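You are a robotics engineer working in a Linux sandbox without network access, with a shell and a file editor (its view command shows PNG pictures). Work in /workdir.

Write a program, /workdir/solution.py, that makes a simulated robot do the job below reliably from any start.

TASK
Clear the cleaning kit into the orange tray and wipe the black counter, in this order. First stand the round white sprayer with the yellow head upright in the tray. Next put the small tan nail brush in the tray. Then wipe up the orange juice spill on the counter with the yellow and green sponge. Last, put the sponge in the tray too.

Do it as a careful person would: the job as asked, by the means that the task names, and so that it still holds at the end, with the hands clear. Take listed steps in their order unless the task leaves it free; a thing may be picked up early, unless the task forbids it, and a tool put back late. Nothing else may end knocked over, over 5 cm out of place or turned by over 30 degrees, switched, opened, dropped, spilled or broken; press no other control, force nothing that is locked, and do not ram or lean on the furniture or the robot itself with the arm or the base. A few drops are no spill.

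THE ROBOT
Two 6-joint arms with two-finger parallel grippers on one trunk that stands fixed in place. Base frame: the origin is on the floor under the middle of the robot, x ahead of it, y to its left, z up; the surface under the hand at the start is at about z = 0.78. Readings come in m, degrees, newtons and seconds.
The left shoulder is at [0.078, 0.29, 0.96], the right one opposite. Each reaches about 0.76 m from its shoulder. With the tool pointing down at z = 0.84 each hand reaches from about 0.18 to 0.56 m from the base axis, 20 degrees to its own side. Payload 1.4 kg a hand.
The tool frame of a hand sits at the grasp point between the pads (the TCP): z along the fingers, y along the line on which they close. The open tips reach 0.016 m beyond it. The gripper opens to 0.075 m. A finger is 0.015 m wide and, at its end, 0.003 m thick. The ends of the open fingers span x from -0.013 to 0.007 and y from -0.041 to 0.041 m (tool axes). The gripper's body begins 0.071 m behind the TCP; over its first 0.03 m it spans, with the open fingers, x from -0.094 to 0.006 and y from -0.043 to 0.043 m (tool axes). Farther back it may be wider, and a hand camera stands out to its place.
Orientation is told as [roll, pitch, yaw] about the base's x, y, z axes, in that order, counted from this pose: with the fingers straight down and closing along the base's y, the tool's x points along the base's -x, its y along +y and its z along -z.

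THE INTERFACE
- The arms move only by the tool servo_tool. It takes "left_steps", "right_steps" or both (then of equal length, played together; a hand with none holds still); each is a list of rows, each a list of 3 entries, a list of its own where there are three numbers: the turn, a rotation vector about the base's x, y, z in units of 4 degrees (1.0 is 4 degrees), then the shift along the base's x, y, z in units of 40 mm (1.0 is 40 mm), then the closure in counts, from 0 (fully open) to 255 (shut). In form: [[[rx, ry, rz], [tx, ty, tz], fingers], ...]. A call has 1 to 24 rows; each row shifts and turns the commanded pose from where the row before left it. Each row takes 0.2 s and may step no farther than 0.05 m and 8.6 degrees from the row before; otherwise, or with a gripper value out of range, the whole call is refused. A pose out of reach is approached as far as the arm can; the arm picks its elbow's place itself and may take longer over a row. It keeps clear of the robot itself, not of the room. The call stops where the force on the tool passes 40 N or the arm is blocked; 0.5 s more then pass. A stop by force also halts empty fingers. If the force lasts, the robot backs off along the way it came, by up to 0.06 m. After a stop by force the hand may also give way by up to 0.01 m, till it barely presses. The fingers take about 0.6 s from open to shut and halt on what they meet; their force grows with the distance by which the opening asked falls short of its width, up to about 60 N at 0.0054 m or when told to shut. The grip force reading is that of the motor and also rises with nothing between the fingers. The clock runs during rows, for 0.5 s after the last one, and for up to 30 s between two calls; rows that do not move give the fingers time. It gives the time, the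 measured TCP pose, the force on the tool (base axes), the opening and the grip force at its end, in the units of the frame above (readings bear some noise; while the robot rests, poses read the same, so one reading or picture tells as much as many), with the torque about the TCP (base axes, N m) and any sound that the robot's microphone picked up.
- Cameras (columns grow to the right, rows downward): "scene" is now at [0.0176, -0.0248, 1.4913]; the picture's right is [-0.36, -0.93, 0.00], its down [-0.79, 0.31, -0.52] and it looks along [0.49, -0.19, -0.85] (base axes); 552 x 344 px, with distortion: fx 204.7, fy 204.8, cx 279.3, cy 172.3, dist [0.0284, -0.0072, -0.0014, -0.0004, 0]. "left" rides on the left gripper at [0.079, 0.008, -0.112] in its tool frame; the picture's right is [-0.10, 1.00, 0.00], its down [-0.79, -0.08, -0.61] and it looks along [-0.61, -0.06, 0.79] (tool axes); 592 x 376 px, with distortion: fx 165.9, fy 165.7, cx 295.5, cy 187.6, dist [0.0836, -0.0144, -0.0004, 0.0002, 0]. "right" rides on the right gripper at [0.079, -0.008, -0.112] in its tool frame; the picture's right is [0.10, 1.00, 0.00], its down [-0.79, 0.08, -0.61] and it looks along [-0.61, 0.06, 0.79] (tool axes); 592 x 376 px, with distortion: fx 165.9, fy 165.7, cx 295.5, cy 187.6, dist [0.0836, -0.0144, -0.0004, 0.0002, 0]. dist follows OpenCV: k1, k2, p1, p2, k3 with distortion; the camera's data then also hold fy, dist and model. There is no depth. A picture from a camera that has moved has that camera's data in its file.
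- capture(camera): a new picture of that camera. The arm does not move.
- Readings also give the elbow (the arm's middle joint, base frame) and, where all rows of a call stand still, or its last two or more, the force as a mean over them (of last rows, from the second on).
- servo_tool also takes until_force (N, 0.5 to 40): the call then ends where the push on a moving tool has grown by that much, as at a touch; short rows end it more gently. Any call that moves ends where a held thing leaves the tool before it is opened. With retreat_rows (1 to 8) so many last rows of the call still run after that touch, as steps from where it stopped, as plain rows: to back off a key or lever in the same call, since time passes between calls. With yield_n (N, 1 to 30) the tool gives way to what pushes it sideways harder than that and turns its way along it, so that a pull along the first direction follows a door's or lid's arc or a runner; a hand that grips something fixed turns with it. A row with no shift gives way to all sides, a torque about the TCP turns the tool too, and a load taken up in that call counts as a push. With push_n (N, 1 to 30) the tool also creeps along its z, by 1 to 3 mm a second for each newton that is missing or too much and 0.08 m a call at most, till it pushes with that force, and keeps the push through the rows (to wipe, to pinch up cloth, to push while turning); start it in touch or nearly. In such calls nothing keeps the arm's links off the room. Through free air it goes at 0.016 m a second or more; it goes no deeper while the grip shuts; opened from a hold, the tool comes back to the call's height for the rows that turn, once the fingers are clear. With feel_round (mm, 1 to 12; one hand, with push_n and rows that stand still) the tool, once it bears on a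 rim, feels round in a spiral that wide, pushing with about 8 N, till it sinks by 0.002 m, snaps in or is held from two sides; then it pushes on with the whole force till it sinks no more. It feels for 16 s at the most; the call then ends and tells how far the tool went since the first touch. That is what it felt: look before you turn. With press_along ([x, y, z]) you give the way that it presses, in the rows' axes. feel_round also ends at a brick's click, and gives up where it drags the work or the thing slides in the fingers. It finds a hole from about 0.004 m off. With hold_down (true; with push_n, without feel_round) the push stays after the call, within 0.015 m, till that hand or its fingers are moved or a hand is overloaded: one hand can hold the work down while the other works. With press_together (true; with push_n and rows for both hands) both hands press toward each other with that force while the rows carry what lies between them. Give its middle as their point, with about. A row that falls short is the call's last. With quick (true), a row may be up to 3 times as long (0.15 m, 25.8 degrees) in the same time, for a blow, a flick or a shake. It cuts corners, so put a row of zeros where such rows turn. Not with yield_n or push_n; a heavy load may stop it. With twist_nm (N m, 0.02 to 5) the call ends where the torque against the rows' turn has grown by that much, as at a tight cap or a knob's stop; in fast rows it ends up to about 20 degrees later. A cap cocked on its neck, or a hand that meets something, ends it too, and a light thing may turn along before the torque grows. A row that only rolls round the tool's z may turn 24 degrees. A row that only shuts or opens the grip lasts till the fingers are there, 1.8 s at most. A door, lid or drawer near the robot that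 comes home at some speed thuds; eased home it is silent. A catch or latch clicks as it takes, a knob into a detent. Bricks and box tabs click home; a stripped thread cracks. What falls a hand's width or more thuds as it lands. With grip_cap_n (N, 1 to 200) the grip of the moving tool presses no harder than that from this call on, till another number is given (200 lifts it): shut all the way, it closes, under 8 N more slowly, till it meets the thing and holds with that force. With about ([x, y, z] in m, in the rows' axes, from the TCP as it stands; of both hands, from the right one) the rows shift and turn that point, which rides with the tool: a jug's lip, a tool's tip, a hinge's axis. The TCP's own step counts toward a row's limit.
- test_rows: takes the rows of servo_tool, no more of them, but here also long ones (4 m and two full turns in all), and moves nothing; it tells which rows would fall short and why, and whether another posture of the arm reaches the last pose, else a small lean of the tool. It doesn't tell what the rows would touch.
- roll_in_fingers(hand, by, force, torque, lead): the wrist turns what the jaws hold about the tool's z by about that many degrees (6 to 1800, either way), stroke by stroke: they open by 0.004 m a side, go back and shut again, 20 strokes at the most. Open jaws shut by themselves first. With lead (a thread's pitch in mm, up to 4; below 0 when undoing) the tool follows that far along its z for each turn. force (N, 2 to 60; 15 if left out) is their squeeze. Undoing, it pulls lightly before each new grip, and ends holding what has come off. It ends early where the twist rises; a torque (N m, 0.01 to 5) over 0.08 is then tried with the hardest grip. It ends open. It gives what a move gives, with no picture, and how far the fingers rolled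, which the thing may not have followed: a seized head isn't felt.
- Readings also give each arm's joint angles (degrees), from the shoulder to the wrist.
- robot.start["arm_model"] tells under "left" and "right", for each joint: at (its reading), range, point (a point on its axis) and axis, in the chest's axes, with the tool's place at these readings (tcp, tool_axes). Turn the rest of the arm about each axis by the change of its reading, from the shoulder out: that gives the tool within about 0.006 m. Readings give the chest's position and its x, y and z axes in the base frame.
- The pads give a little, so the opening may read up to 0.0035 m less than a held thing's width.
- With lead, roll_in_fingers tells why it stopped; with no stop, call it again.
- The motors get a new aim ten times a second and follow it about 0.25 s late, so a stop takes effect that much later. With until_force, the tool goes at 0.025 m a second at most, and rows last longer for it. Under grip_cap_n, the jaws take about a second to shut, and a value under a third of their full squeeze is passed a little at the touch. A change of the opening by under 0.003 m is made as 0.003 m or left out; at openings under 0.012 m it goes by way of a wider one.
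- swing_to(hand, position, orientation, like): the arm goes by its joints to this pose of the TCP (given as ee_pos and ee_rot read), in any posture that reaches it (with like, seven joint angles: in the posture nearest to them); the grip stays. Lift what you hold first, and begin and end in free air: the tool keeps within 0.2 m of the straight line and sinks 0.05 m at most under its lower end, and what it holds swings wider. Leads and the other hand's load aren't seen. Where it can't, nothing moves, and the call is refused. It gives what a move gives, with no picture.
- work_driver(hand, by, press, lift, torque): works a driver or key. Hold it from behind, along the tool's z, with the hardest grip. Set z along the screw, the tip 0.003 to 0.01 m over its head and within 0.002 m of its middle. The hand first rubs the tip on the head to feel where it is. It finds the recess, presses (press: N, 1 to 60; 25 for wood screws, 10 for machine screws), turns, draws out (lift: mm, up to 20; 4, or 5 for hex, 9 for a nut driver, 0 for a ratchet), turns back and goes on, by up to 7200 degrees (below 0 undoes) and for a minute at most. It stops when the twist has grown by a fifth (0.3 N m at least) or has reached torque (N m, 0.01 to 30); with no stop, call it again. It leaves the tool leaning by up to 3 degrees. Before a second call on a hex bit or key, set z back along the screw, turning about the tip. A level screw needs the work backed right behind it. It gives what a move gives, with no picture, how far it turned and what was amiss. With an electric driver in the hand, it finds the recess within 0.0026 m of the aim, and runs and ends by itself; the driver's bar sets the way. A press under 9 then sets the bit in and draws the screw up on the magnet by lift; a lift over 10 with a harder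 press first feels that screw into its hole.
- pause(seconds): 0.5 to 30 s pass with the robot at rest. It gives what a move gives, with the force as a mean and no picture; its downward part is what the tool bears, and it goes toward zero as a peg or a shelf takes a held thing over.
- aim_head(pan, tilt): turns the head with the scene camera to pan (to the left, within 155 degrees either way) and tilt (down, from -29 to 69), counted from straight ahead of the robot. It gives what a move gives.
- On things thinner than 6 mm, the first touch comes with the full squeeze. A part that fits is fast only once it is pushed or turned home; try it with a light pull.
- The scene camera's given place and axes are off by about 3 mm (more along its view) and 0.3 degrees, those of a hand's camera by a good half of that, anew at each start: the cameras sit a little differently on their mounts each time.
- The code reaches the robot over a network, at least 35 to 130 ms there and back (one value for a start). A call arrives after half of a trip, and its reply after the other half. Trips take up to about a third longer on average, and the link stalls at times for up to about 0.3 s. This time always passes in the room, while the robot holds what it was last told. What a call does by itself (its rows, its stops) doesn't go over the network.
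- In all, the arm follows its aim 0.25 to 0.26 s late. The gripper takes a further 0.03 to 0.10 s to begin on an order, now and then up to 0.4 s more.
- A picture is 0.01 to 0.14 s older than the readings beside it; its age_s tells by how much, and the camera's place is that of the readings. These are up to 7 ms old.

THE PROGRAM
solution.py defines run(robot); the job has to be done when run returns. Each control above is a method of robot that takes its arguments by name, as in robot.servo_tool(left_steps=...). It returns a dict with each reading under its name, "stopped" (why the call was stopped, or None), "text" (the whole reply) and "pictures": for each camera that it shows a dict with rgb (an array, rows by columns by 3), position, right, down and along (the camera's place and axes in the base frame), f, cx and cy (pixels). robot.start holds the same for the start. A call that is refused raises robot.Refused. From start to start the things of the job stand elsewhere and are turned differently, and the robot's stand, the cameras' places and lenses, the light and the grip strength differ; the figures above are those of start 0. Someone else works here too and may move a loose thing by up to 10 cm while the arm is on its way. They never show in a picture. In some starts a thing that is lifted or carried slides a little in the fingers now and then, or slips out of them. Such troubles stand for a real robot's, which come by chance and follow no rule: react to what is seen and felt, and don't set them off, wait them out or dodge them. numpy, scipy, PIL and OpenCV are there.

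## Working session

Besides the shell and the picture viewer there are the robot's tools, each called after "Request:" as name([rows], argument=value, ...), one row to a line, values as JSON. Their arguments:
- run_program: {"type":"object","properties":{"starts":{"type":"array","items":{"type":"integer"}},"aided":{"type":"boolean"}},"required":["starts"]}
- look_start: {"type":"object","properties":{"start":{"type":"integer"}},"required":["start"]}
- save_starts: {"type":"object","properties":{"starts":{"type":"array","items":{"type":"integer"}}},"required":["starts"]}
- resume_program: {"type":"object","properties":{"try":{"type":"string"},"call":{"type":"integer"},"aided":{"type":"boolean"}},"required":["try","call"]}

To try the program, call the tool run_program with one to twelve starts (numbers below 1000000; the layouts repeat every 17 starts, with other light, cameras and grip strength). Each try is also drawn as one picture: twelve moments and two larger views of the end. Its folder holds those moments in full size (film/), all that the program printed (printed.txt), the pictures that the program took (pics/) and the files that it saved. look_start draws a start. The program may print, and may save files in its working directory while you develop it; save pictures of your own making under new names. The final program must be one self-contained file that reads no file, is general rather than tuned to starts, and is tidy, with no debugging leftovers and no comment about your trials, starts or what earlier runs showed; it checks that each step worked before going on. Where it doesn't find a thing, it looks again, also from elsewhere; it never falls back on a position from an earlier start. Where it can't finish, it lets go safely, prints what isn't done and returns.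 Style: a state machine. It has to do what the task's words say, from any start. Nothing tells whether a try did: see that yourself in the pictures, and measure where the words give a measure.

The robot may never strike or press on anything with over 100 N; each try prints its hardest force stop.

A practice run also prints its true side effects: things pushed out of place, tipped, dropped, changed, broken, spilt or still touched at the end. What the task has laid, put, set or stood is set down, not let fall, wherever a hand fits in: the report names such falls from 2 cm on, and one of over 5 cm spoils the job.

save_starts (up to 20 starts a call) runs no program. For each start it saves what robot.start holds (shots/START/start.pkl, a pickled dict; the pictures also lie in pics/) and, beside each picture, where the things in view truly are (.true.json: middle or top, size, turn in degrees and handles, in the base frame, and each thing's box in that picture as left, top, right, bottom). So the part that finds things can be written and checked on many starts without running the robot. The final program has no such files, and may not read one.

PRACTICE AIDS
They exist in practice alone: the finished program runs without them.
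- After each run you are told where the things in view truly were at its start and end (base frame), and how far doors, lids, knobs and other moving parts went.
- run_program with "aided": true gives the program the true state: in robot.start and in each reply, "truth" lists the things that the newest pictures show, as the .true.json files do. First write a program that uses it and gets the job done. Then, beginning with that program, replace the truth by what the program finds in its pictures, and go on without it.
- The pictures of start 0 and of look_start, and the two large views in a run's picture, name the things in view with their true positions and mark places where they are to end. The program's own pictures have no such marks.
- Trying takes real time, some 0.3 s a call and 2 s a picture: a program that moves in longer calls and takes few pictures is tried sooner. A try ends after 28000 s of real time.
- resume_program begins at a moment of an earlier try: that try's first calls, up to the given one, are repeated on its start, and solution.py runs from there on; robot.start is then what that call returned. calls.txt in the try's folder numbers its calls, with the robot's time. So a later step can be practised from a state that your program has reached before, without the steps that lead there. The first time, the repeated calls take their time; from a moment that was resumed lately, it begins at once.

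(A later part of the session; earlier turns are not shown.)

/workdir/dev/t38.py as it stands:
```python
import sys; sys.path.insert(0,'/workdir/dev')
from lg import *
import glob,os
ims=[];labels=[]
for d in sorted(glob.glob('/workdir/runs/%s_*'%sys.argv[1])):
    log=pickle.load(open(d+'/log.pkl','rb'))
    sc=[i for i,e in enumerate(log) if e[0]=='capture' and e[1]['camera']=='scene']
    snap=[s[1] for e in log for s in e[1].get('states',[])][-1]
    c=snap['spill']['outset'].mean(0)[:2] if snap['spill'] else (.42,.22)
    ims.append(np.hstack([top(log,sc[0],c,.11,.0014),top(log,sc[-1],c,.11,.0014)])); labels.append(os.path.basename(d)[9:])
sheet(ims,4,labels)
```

View /workdir/viz/a.png

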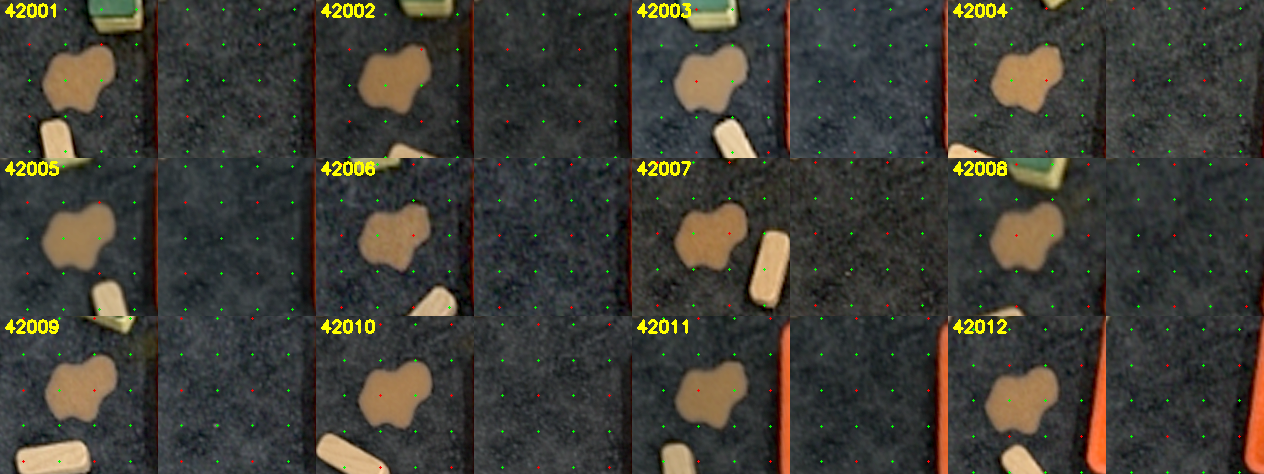

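Request:
run_program(starts=[53001,53002,53003,53004,53005,53006,53007,53008,53009,53010,53011,53012])

```text
start 53001: the program ran to its end; ended at 180 s after 123 calls; force stops 0; side effects: none; picture: runs/032_start53001/film.png
truly, at the start (base frame, m): water sprayer middle [0.41, -0.27, 0.851], turned -90.0 degrees; tray top [0.42, -0.03, 0.784], turned -90.0 degrees; nail brush middle [0.314, 0.182, 0.797], turned 68.0 degrees; sponge middle [0.585, 0.18, 0.796]; yellow spray head middle [0.41, -0.254, 0.88], turned -90.0 degrees; red trigger middle [0.41, -0.231, 0.924], turned to -0.0 degrees (shut 0.0, open 20.0); orange tray middle [0.42, -0.03, 0.809], turned -90.0 degrees; empty soap carton middle [0.606, 0.384, 0.797], turned -104.0 degrees
truly, at the end (base frame, m): water sprayer middle [0.456, -0.094, 0.855], turned -148.0 degrees; tray top [0.42, -0.03, 0.784], turned -90.0 degrees; nail brush middle [0.464, 0.011, 0.801], turned 90.0 degrees; sponge middle [0.389, -0.002, 0.8]; laundry capsule middle [0.591, 0.533, 0.794], turned 4.0 degrees; laundry capsule middle [0.589, 0.576, 0.794], turned -2.0 degrees; empty soap carton middle [0.606, 0.384, 0.797], turned -104.0 degrees; yellow spray head middle [0.469, -0.086, 0.884], turned -148.0 degrees; capsule box middle [0.62, 0.555, 0.8], turned -90.0 degrees
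truly, parts that move: red trigger turns from 0 (shut) to 20 (open) degrees: -0 at the start, -0 to -0 on the way, -0 at the end; bathroom cleaner trigger turns from 0 (shut) to 20 (open) degrees: -0 at the start, -0 to -0 on the way, -0 at the end; top counter drawer slides from 0 (shut) to 420 (open) mm: 0 at the start, 0 to 0 on the way, 0 at the end; left cupboard door turns from 0 (shut) to 100 (open) degrees: 0 at the start, 0 to 0 on the way, 0 at the end
Done: the counter is wiped and the kit is in the tray.

start 53002: the program ran to its end; ended at 156 s after 113 calls; force stops 0; side effects: none; picture: runs/032_start53002/film.png
truly, at the start (base frame, m): water sprayer middle [0.46, -0.22, 0.851], turned -90.0 degrees; tray top [0.47, 0.02, 0.784], turned -90.0 degrees; nail brush middle [0.379, 0.229, 0.797], turned 27.0 degrees; sponge middle [0.619, 0.278, 0.796]; yellow spray head middle [0.46, -0.204, 0.88], turned -90.0 degrees; red trigger middle [0.46, -0.181, 0.924], turned to -0.0 degrees (shut 0.0, open 20.0); orange tray middle [0.47, 0.02, 0.809], turned -90.0 degrees
truly, at the end (base frame, m): water sprayer middle [0.501, -0.042, 0.855], turned -150.0 degrees; tray top [0.47, 0.02, 0.784], turned -90.0 degrees; nail brush middle [0.428, 0.039, 0.801], turned -89.0 degrees; sponge middle [0.503, 0.063, 0.8]
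truly, parts that move: red trigger turns from 0 (shut) to 20 (open) degrees: -0 at the start, -0 to -0 on the way, -0 at the end; bathroom cleaner trigger turns from 0 (shut) to 20 (open) degrees: -0 at the start, -0 to -0 on the way, -0 at the end; top counter drawer slides from 0 (shut) to 420 (open) mm: 0 at the start, 0 to 0 on the way, 0 at the end; left cupboard door turns from 0 (shut) to 100 (open) degrees: 0 at the start, 0 to 0 on the way, 0 at the end
Done: the counter is wiped and the kit is in the tray.

start 53003: the program ran to its end; ended at 222 s after 146 calls; force stops 0; side effects: none; picture: runs/032_start53003/film.png
truly, at the start (base frame, m): water sprayer middle [0.36, -0.27, 0.851], turned -90.0 degrees; tray top [0.349, -0.038, 0.784], turned -95.0 degrees; nail brush middle [0.265, 0.282, 0.797], turned -112.0 degrees; sponge middle [0.553, 0.2, 0.796]; red trigger middle [0.36, -0.231, 0.924], turned to -0.0 degrees (shut 0.0, open 20.0); yellow spray head middle [0.36, -0.254, 0.88], turned -90.0 degrees; orange tray middle [0.349, -0.038, 0.809], turned -95.0 degrees; empty soap carton middle [0.556, 0.384, 0.797], turned -104.0 degrees; checked cloth middle [0.578, -0.184, 0.792], its own corners [[0.625, -0.123, 0.781], [0.501, -0.095, 0.781], [0.506, -0.281, 0.781], [0.618, -0.243, 0.781]], 52% lying open; top counter drawer middle [0.454, 0.365, 0.63], slid to 0.0 (shut 0.0, open 0.42); laundry capsule middle [0.541, 0.533, 0.794], turned 4.0 degrees; red-striped cloth middle [0.615, 0.015, 0.781], its own corners [[0.504, 0.104, 0.782], [0.516, -0.089, 0.782], [0.725, -0.07, 0.781], [0.712, 0.12, 0.782]], 97% lying open; bathroom cleaner trigger middle [0.742, 0.204, 1.005], turned to -0.0 degrees (shut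 0.0, open 20.0)
truly, at the end (base frame, m): water sprayer middle [0.378, -0.108, 0.855], turned -138.0 degrees; tray top [0.349, -0.038, 0.784], turned -95.0 degrees; nail brush middle [0.4, 0.009, 0.801], turned -95.0 degrees; sponge middle [0.331, 0.008, 0.8]; laundry capsule middle [0.541, 0.533, 0.794], turned 4.0 degrees; yellow spray head middle [0.39, -0.097, 0.884], turned -138.0 degrees; laundry capsule middle [0.539, 0.576, 0.794], turned -2.0 degrees; empty soap carton middle [0.556, 0.384, 0.797], turned -104.0 degrees; capsule box middle [0.57, 0.555, 0.8], turned -90.0 degrees; red trigger middle [0.407, -0.081, 0.928], turned to -0.0 degrees (shut 0.0, open 20.0); laundry capsule middle [0.601, 0.534, 0.794], turned -4.0 degrees; laundry capsule middle [0.6, 0.577, 0.794], turned 3.0 degrees
truly, parts that move: red trigger turns from 0 (shut) to 20 (open) degrees: -0 at the start, -0 to -0 on the way, -0 at the end; top counter drawer slides from 0 (shut) to 420 (open) mm: 0 at the start, 0 to 0 on the way, 0 at the end; bathroom cleaner trigger turns from 0 (shut) to 20 (open) degrees: -0 at the start, -0 to -0 on the way, -0 at the end; middle counter drawer slides from 0 (shut) to 420 (open) mm: 0 at the start, 0 to 0 on the way, 0 at the end; left cupboard door turns from 0 (shut) to 100 (open) degrees: 0 at the start, 0 to 0 on the way, 0 at the end
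Setback in grasp: the nail brush has been moved
Setback in grasp: stopped in row 4 (left hand): the held thing left the tool; the commanded pose is now the measured one
Done: the counter is wiped and the kit is in the tray.

start 53004: the program ran to its end; ended at 177 s after 119 calls; force stops 0; side effects: none; picture: runs/032_start53004/film.png
truly, at the start (base frame, m): water sprayer middle [0.41, -0.27, 0.851], turned -90.0 degrees; tray top [0.42, -0.03, 0.784], turned -90.0 degrees; nail brush middle [0.323, 0.173, 0.797], turned -165.0 degrees; sponge middle [0.597, 0.253, 0.796]; red trigger middle [0.41, -0.231, 0.924], turned to -0.0 degrees (shut 0.0, open 20.0); yellow spray head middle [0.41, -0.254, 0.88], turned -90.0 degrees; orange tray middle [0.42, -0.03, 0.809], turned -90.0 degrees; checked cloth middle [0.628, -0.184, 0.792], its own corners [[0.675, -0.123, 0.781], [0.551, -0.095, 0.781], [0.556, -0.281, 0.781], [0.668, -0.243, 0.781]], 52% lying open; empty soap carton middle [0.606, 0.384, 0.797], turned -104.0 degrees; red-striped cloth middle [0.665, 0.015, 0.781], its own corners [[0.554, 0.104, 0.782], [0.566, -0.089, 0.782], [0.775, -0.07, 0.781], [0.762, 0.12, 0.782]], 97% lying open
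truly, at the end (base frame, m): water sprayer middle [0.453, -0.094, 0.855], turned -150.0 degrees; tray top [0.42, -0.03, 0.784], turned -90.0 degrees; nail brush middle [0.379, -0.017, 0.801], turned 90.0 degrees; sponge middle [0.455, 0.015, 0.8]; laundry capsule middle [0.591, 0.533, 0.794], turned 4.0 degrees; yellow spray head middle [0.467, -0.086, 0.884], turned -150.0 degrees; laundry capsule middle [0.589, 0.576, 0.794], turned -2.0 degrees; empty soap carton middle [0.606, 0.384, 0.797], turned -104.0 degrees
truly, parts that move: red trigger turns from 0 (shut) to 20 (open) degrees: -0 at the start, -0 to -0 on the way, -0 at the end; bathroom cleaner trigger turns from 0 (shut) to 20 (open) degrees: -0 at the start, -0 to -0 on the way, -0 at the end; top counter drawer slides from 0 (shut) to 420 (open) mm: 0 at the start, 0 to 0 on the way, 0 at the end; left cupboard door turns from 0 (shut) to 100 (open) degrees: 0 at the start, 0 to 0 on the way, 0 at the end
Done: the counter is wiped and the kit is in the tray.

start 53005: the program ran to its end; ended at 191 s after 145 calls; force stops 0; side effects: none; picture: runs/032_start53005/film.png
truly, at the start (base frame, m): water sprayer middle [0.46, -0.27, 0.851], turned -90.0 degrees; tray top [0.47, -0.03, 0.784], turned -90.0 degrees; nail brush middle [0.37, 0.178, 0.797], turned 138.0 degrees; sponge middle [0.642, 0.262, 0.796]; yellow spray head middle [0.46, -0.254, 0.88], turned -90.0 degrees; red trigger middle [0.46, -0.231, 0.924], turned to -0.0 degrees (shut 0.0, open 20.0); orange tray middle [0.47, -0.03, 0.809], turned -90.0 degrees
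truly, at the end (base frame, m): water sprayer middle [0.503, -0.095, 0.855], turned -145.0 degrees; tray top [0.47, -0.03, 0.784], turned -90.0 degrees; nail brush middle [0.436, -0.015, 0.801], turned 106.0 degrees; sponge middle [0.502, 0.011, 0.8]
truly, parts that move: red trigger turns from 0 (shut) to 20 (open) degrees: -0 at the start, -0 to -0 on the way, -0 at the end; bathroom cleaner trigger turns from 0 (shut) to 20 (open) degrees: -0 at the start, -0 to -0 on the way, -0 at the end; top counter drawer slides from 0 (shut) to 420 (open) mm: 0 at the start, 0 to 0 on the way, 0 at the end; left cupboard door turns from 0 (shut) to 100 (open) degrees: 0 at the start, 0 to 0 on the way, 0 at the end
Done: the counter is wiped and the kit is in the tray.

start 53006: the program ran to its end; ended at 223 s after 145 calls; force stops 0; side effects: none; picture: runs/032_start53006/film.png
truly, at the start (base frame, m): water sprayer middle [0.46, -0.27, 0.851], turned -90.0 degrees; tray top [0.443, -0.057, 0.784], turned 4.0 degrees; nail brush middle [0.44, 0.14, 0.797], turned -14.0 degrees; sponge middle [0.664, 0.201, 0.796]; yellow spray head middle [0.46, -0.254, 0.88], turned -90.0 degrees; red trigger middle [0.46, -0.231, 0.924], turned to -0.0 degrees (shut 0.0, open 20.0); orange tray middle [0.443, -0.057, 0.809], turned 4.0 degrees
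truly, at the end (base frame, m): water sprayer middle [0.511, -0.087, 0.855], turned -156.0 degrees; tray top [0.443, -0.057, 0.784], turned 4.0 degrees; nail brush middle [0.424, -0.014, 0.801], turned 4.0 degrees; sponge middle [0.4, -0.088, 0.8]
truly, parts that move: red trigger turns from 0 (shut) to 20 (open) degrees: -0 at the start, -0 to -0 on the way, -0 at the end; bathroom cleaner trigger turns from 0 (shut) to 20 (open) degrees: -0 at the start, -0 to -0 on the way, -0 at the end; top counter drawer slides from 0 (shut) to 420 (open) mm: 0 at the start, 0 to 0 on the way, 0 at the end; left cupboard door turns from 0 (shut) to 100 (open) degrees: 0 at the start, 0 to 0 on the way, 0 at the end
Done: the counter is wiped and the kit is in the tray.

start 53007: the program ran to its end; ended at 196 s after 133 calls; force stops 0; side effects: none; picture: runs/032_start53007/film.png
truly, at the start (base frame, m): water sprayer middle [0.46, -0.22, 0.851], turned -90.0 degrees; tray top [0.439, 0.004, 0.784], turned 80.0 degrees; nail brush middle [0.355, 0.317, 0.797], turned 108.0 degrees; sponge middle [0.619, 0.256, 0.796]; yellow spray head middle [0.46, -0.204, 0.88], turned -90.0 degrees; red trigger middle [0.46, -0.181, 0.924], turned to -0.0 degrees (shut 0.0, open 20.0); orange tray middle [0.439, 0.004, 0.809], turned 80.0 degrees
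truly, at the end (base frame, m): water sprayer middle [0.461, -0.063, 0.855], turned -144.0 degrees; tray top [0.439, 0.004, 0.784], turned 80.0 degrees; nail brush middle [0.384, -0.005, 0.801], turned 80.0 degrees; sponge middle [0.467, 0.038, 0.8]
truly, parts that move: red trigger turns from 0 (shut) to 20 (open) degrees: -0 at the start, -0 to -0 on the way, -0 at the end; bathroom cleaner trigger turns from 0 (shut) to 20 (open) degrees: -0 at the start, -0 to -0 on the way, -0 at the end; top counter drawer slides from 0 (shut) to 420 (open) mm: 0 at the start, 0 to 0 on the way, 0 at the end; middle counter drawer slides from 0 (shut) to 420 (open) mm: 0 at the start, 0 to 0 on the way, 0 at the end; left cupboard door turns from 0 (shut) to 100 (open) degrees: 0 at the start, 0 to 0 on the way, 0 at the end
Setback in grasp: stopped in row 4 (left hand): the held thing left the tool; the commanded pose is now the measured one
Done: the counter is wiped and the kit is in the tray.

start 53008: the program ran to its end; ended at 176 s after 123 calls; force stops 0; side effects: none; picture: runs/032_start53008/film.png
truly, at the start (base frame, m): water sprayer middle [0.46, -0.27, 0.851], turned -90.0 degrees; tray top [0.47, -0.03, 0.784], turned -90.0 degrees; nail brush middle [0.385, 0.258, 0.797], turned 99.0 degrees; sponge middle [0.623, 0.195, 0.796]; yellow spray head middle [0.46, -0.254, 0.88], turned -90.0 degrees; red trigger middle [0.46, -0.231, 0.924], turned to -0.0 degrees (shut 0.0, open 20.0); orange tray middle [0.47, -0.03, 0.809], turned -90.0 degrees
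truly, at the end (base frame, m): water sprayer middle [0.504, -0.096, 0.855], turned -146.0 degrees; tray top [0.47, -0.03, 0.784], turned -90.0 degrees; nail brush middle [0.426, -0.011, 0.801], turned 105.0 degrees; sponge middle [0.491, 0.019, 0.8]
truly, parts that move: red trigger turns from 0 (shut) to 20 (open) degrees: -0 at the start, -0 to -0 on the way, -0 at the end; bathroom cleaner trigger turns from 0 (shut) to 20 (open) degrees: -0 at the start, -0 to -0 on the way, -0 at the end; top counter drawer slides from 0 (shut) to 420 (open) mm: 0 at the start, 0 to 0 on the way, 0 at the end; middle counter drawer slides from 0 (shut) to 420 (open) mm: 0 at the start, 0 to 0 on the way, 0 at the end; left cupboard door turns from 0 (shut) to 100 (open) degrees: 0 at the start, 0 to 0 on the way, 0 at the end
Done: the counter is wiped and the kit is in the tray.

start 53009: the program ran to its end; ended at 171 s after 117 calls; force stops 0; side effects: none; picture: runs/032_start53009/film.png
truly, at the start (base frame, m): water sprayer middle [0.36, -0.22, 0.851], turned -90.0 degrees; tray top [0.33, 0.014, 0.784], turned 90.0 degrees; nail brush middle [0.297, 0.327, 0.797], turned -120.0 degrees; sponge middle [0.564, 0.228, 0.796]; yellow spray head middle [0.36, -0.204, 0.88], turned -90.0 degrees; red trigger middle [0.36, -0.181, 0.924], turned to -0.0 degrees (shut 0.0, open 20.0); orange tray middle [0.33, 0.014, 0.809], turned 90.0 degrees; empty soap carton middle [0.556, 0.434, 0.797], turned -104.0 degrees; top counter drawer middle [0.454, 0.415, 0.63], slid to 0.0 (shut 0.0, open 0.42); checked cloth middle [0.578, -0.134, 0.792], its own corners [[0.625, -0.073, 0.781], [0.501, -0.045, 0.781], [0.506, -0.231, 0.781], [0.618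, -0.193, 0.781]], 52% lying open; red-striped cloth middle [0.615, 0.065, 0.781], its own corners [[0.504, 0.154, 0.782], [0.515, -0.039, 0.782], [0.725, -0.02, 0.781], [0.712, 0.17, 0.782]], 97% lying open; laundry capsule middle [0.541, 0.583, 0.794], turned 4.0 degrees
truly, at the end (base frame, m): water sprayer middle [0.363, -0.048, 0.855], turned -150.0 degrees; tray top [0.33, 0.014, 0.784], turned 90.0 degrees; nail brush middle [0.373, 0.068, 0.801], turned 90.0 degrees; sponge middle [0.298, 0.059, 0.8]; empty soap carton middle [0.556, 0.434, 0.797], turned -104.0 degrees; laundry capsule middle [0.541, 0.583, 0.794], turned 4.0 degrees; laundry capsule middle [0.539, 0.626, 0.794], turned -2.0 degrees; capsule box middle [0.57, 0.605, 0.8], turned -90.0 degrees; laundry capsule middle [0.601, 0.584, 0.794], turned -4.0 degrees; yellow spray head middle [0.377, -0.04, 0.884], turned -150.0 degrees; top counter drawer middle [0.454, 0.415, 0.63], slid to 0.0 (shut 0.0, open 0.42); laundry capsule middle [0.6, 0.627, 0.794], turned 3.0 degrees
truly, parts that move: red trigger turns from 0 (shut) to 20 (open) degrees: -0 at the start, -0 to -0 on the way, -0 at the end; top counter drawer slides from 0 (shut) to 420 (open) mm: 0 at the start, 0 to 0 on the way, 0 at the end; bathroom cleaner trigger turns from 0 (shut) to 20 (open) degrees: -0 at the start, -0 to -0 on the way, -0 at the end; middle counter drawer slides from 0 (shut) to 420 (open) mm: 0 at the start, 0 to 0 on the way, 0 at the end; left cupboard door turns from 0 (shut) to 100 (open) degrees: 0 at the start, 0 to 0 on the way, 0 at the end
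Done: the counter is wiped and the kit is in the tray.

start 53010: the program ran to its end; ended at 195 s after 140 calls; force stops 0; side effects: none; picture: runs/032_start53010/film.png
truly, at the start (base frame, m): water sprayer middle [0.46, -0.22, 0.851], turned -90.0 degrees; tray top [0.449, 0.029, 0.784], turned 89.0 degrees; nail brush middle [0.366, 0.311, 0.797], turned 7.0 degrees; sponge middle [0.678, 0.272, 0.796]; yellow spray head middle [0.46, -0.204, 0.88], turned -90.0 degrees; red trigger middle [0.46, -0.181, 0.924], turned to -0.0 degrees (shut 0.0, open 20.0); orange tray middle [0.449, 0.029, 0.809], turned 89.0 degrees
truly, at the end (base frame, m): water sprayer middle [0.48, -0.037, 0.855], turned -150.0 degrees; tray top [0.449, 0.029, 0.784], turned 89.0 degrees; nail brush middle [0.496, 0.073, 0.801], turned -90.0 degrees; sponge middle [0.426, 0.069, 0.8]
truly, parts that move: red trigger turns from 0 (shut) to 20 (open) degrees: -0 at the start, -0 to -0 on the way, -0 at the end; bathroom cleaner trigger turns from 0 (shut) to 20 (open) degrees: -0 at the start, -0 to -0 on the way, -0 at the end; top counter drawer slides from 0 (shut) to 420 (open) mm: 0 at the start, 0 to 0 on the way, 0 at the end; middle counter drawer slides from 0 (shut) to 420 (open) mm: 0 at the start, 0 to 0 on the way, 0 at the end; left cupboard door turns from 0 (shut) to 100 (open) degrees: 0 at the start, 0 to 0 on the way, 0 at the end
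Done: the counter is wiped and the kit is in the tray.

start 53011: the program ran to its end; ended at 251 s after 173 calls; force stops 0; side effects: none; picture: runs/032_start53011/film.png
truly, at the start (base frame, m): water sprayer middle [0.41, -0.32, 0.851], turned -90.0 degrees; tray top [0.414, -0.068, 0.784], turned -98.0 degrees; nail brush middle [0.328, 0.16, 0.797], turned -142.0 degrees; sponge middle [0.618, 0.197, 0.796]; red trigger middle [0.41, -0.281, 0.924], turned to -0.0 degrees (shut 0.0, open 20.0); yellow spray head middle [0.41, -0.304, 0.88], turned -90.0 degrees; orange tray middle [0.414, -0.068, 0.809], turned -98.0 degrees; checked cloth middle [0.628, -0.234, 0.792], its own corners [[0.675, -0.173, 0.781], [0.551, -0.145, 0.781], [0.556, -0.331, 0.781], [0.668, -0.293, 0.781]], 52% lying open; empty soap carton middle [0.606, 0.334, 0.797], turned -104.0 degrees; red-striped cloth middle [0.665, -0.035, 0.781], its own corners [[0.554, 0.054, 0.782], [0.565, -0.139, 0.782], [0.775, -0.12, 0.781], [0.762, 0.07, 0.782]], 97% lying open
truly, at the end (base frame, m): water sprayer middle [0.436, -0.138, 0.855], turned -156.0 degrees; tray top [0.414, -0.068, 0.784], turned -98.0 degrees; nail brush middle [0.463, -0.026, 0.801], turned 83.0 degrees; sponge middle [0.386, -0.032, 0.8]; yellow spray head middle [0.451, -0.131, 0.884], turned -156.0 degrees; laundry capsule middle [0.591, 0.483, 0.794], turned 4.0 degrees; laundry capsule middle [0.589, 0.526, 0.794], turned -2.0 degrees; red trigger middle [0.472, -0.122, 0.928], turned to -0.0 degrees (shut 0.0, open 20.0); capsule box middle [0.62, 0.505, 0.8], turned -90.0 degrees; empty soap carton middle [0.606, 0.334, 0.797], turned -104.0 degrees
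truly, parts that move: red trigger turns from 0 (shut) to 20 (open) degrees: -0 at the start, -0 to -0 on the way, -0 at the end; bathroom cleaner trigger turns from 0 (shut) to 20 (open) degrees: -0 at the start, -0 to -0 on the way, -0 at the end; top counter drawer slides from 0 (shut) to 420 (open) mm: 0 at the start, 0 to 0 on the way, 0 at the end; middle counter drawer slides from 0 (shut) to 420 (open) mm: 0 at the start, 0 to 0 on the way, 0 at the end; left cupboard door turns from 0 (shut) to 100 (open) degrees: 0 at the start, 0 to 0 on the way, 0 at the end
Setback in grasp: the sprayer has slid in the fingers
Done: the counter is wiped and the kit is in the tray.

start 53012: the program ran to its end; ended at 192 s after 128 calls; force stops 0; side effects: none; picture: runs/032_start53012/film.png
truly, at the start (base frame, m): water sprayer middle [0.41, -0.22, 0.851], turned -90.0 degrees; tray top [0.384, 0.058, 0.784], turned -83.0 degrees; nail brush middle [0.321, 0.291, 0.797], turned 177.0 degrees; sponge middle [0.574, 0.251, 0.796]; yellow spray head middle [0.41, -0.204, 0.88], turned -90.0 degrees; orange tray middle [0.384, 0.058, 0.809], turned -83.0 degrees; red trigger middle [0.41, -0.181, 0.924], turned to -0.0 degrees (shut 0.0, open 20.0); empty soap carton middle [0.606, 0.434, 0.797], turned -104.0 degrees; red-striped cloth middle [0.665, 0.065, 0.781], its own corners [[0.554, 0.154, 0.782], [0.565, -0.039, 0.782], [0.775, -0.02, 0.781], [0.762, 0.17, 0.782]], 97% lying open
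truly, at the end (base frame, m): water sprayer middle [0.425, -0.002, 0.855], turned -143.0 degrees; tray top [0.384, 0.058, 0.784], turned -83.0 degrees; nail brush middle [0.338, 0.069, 0.801], turned 96.0 degrees; sponge middle [0.41, 0.099, 0.8]; empty soap carton middle [0.606, 0.434, 0.797], turned -104.0 degrees; laundry capsule middle [0.591, 0.583, 0.794], turned 4.0 degrees; laundry capsule middle [0.589, 0.626, 0.794], turned -2.0 degrees
truly, parts that move: red trigger turns from 0 (shut) to 20 (open) degrees: -0 at the start, -0 to -0 on the way, -0 at the end; bathroom cleaner trigger turns from 0 (shut) to 20 (open) degrees: -0 at the start, -0 to -0 on the way, -0 at the end; top counter drawer slides from 0 (shut) to 420 (open) mm: 0 at the start, 0 to 0 on the way, 0 at the end; middle counter drawer slides from 0 (shut) to 420 (open) mm: 0 at the start, 0 to 0 on the way, 0 at the end; left cupboard door turns from 0 (shut) to 100 (open) degrees: 0 at the start, 0 to 0 on the way, 0 at the end
Done: the counter is wiped and the kit is in the tray.
```

```bash
cd /workdir && python3 dev/t38.py 032; python3 dev/t40.py 032; grep -h "^cpu" runs/03[12]_*/trace.txt | tr '\n' ' '
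```

```text
032_start53001 Spr   7  -1 y -5 | Bru   2  -4 y -2 | Spo  -1  -6 y -1 0/1 0/2 0/1 0/1 wipes 1 aside 0 nudge 0 cling 0 left 2
032_start53002 Spr   4   1 y -3 | Bru   6  -2 y  0 | Spo   5 -10 y  2 1/3 0/0 1/2 0/0 wipes 1 aside 0 nudge 0 cling 0 left 2
032_start53003 Spr   6  -5 y -2 | Bru   5  -4 y -1 | Spo   3  -5 y -2 1/2 1/2 0/1 0/0 wipes 1 aside 0 nudge 0 cling 0 left 3
032_start53004 Spr   4  -1 y -3 | Bru   8  -7 y  0 | Spo   2  -3 y -2 0/1 1/1 1/1 0/0 wipes 1 aside 0 nudge 0 cling 0 left 0
032_start53005 Spr   3  -1 y  0 | Bru   9  -5 y  0 | Spo   8  -8 y  1 0/1 0/1 1/2 0/0 wipes 1 aside 1 nudge 0 cling 0 left 4
032_start53006 Spr   8  -2 y  0 | Bru   7  -1 y -1 | Spo   5   2 y  2 0/1 0/1 0/0 0/1 wipes 1 aside 1 nudge 0 cling 0 left 2
032_start53007 Spr   4   2 y -4 | Bru   1  -3 y  0 | Spo   1  -6 y  0 0/1 0/1 1/2 0/1 wipes 1 aside 0 nudge 0 cling 0 left 5
032_start53008 Spr   7  -4 y  1 | Bru  -1  -1 y -1 | Spo  -3  -3 y -3 0/2 1/2 1/4 0/0 wipes 1 aside 0 nudge 1 cling 0 left 0
032_start53009 Spr   3   2 y  0 | Bru  -2  -1 y -1 | Spo  -2  -4 y -1 1/3 1/1 1/2 0/1 wipes 1 aside 0 nudge 0 cling 0 left 0
032_start53010 Spr   4  -1 y -1 | Bru   6  -3 y  0 | Spo   2  -3 y  0 1/2 1/1 0/0 0/0 wipes 1 aside 1 nudge 0 cling 0 left 2
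032_start53011 Spr   1  -3 y -2 | Bru   0  -1 y -2 | Spo  -3  -6 y  1 1/20 0/1 0/0 1/1 1/1 1/2 0/0 wipes 1 aside 2 nudge 0 cling 0 left 0
032_start53012 Spr   6   1 y -6 | Bru   4  -3 y -1 | Spo   1 -11 y  1 0/1 0/1 0/1 0/0 wipes 1 aside 0 nudge 0 cling 0 left 2
cpu 12.81239932 cpu 14.918799305 cpu 13.096024502 cpu 17.965280857 cpu 14.672924598 cpu 14.912888585 cpu 14.767545904 cpu 15.628601001 cpu 15.778676951 cpu 15.531650587 cpu 16.107764178 cpu 18.301719835 cpu 16.170648356 cpu 14.822374153 cpu 19.530069346 cpu 15.232752078 cpu 14.66523514 cpu 16.428567664 cpu 18.970695402 cpu 16.24723767 cpu 16.114813247 cpu 15.575336104 cpu 18.667284469 cpu 15.226706862 
```

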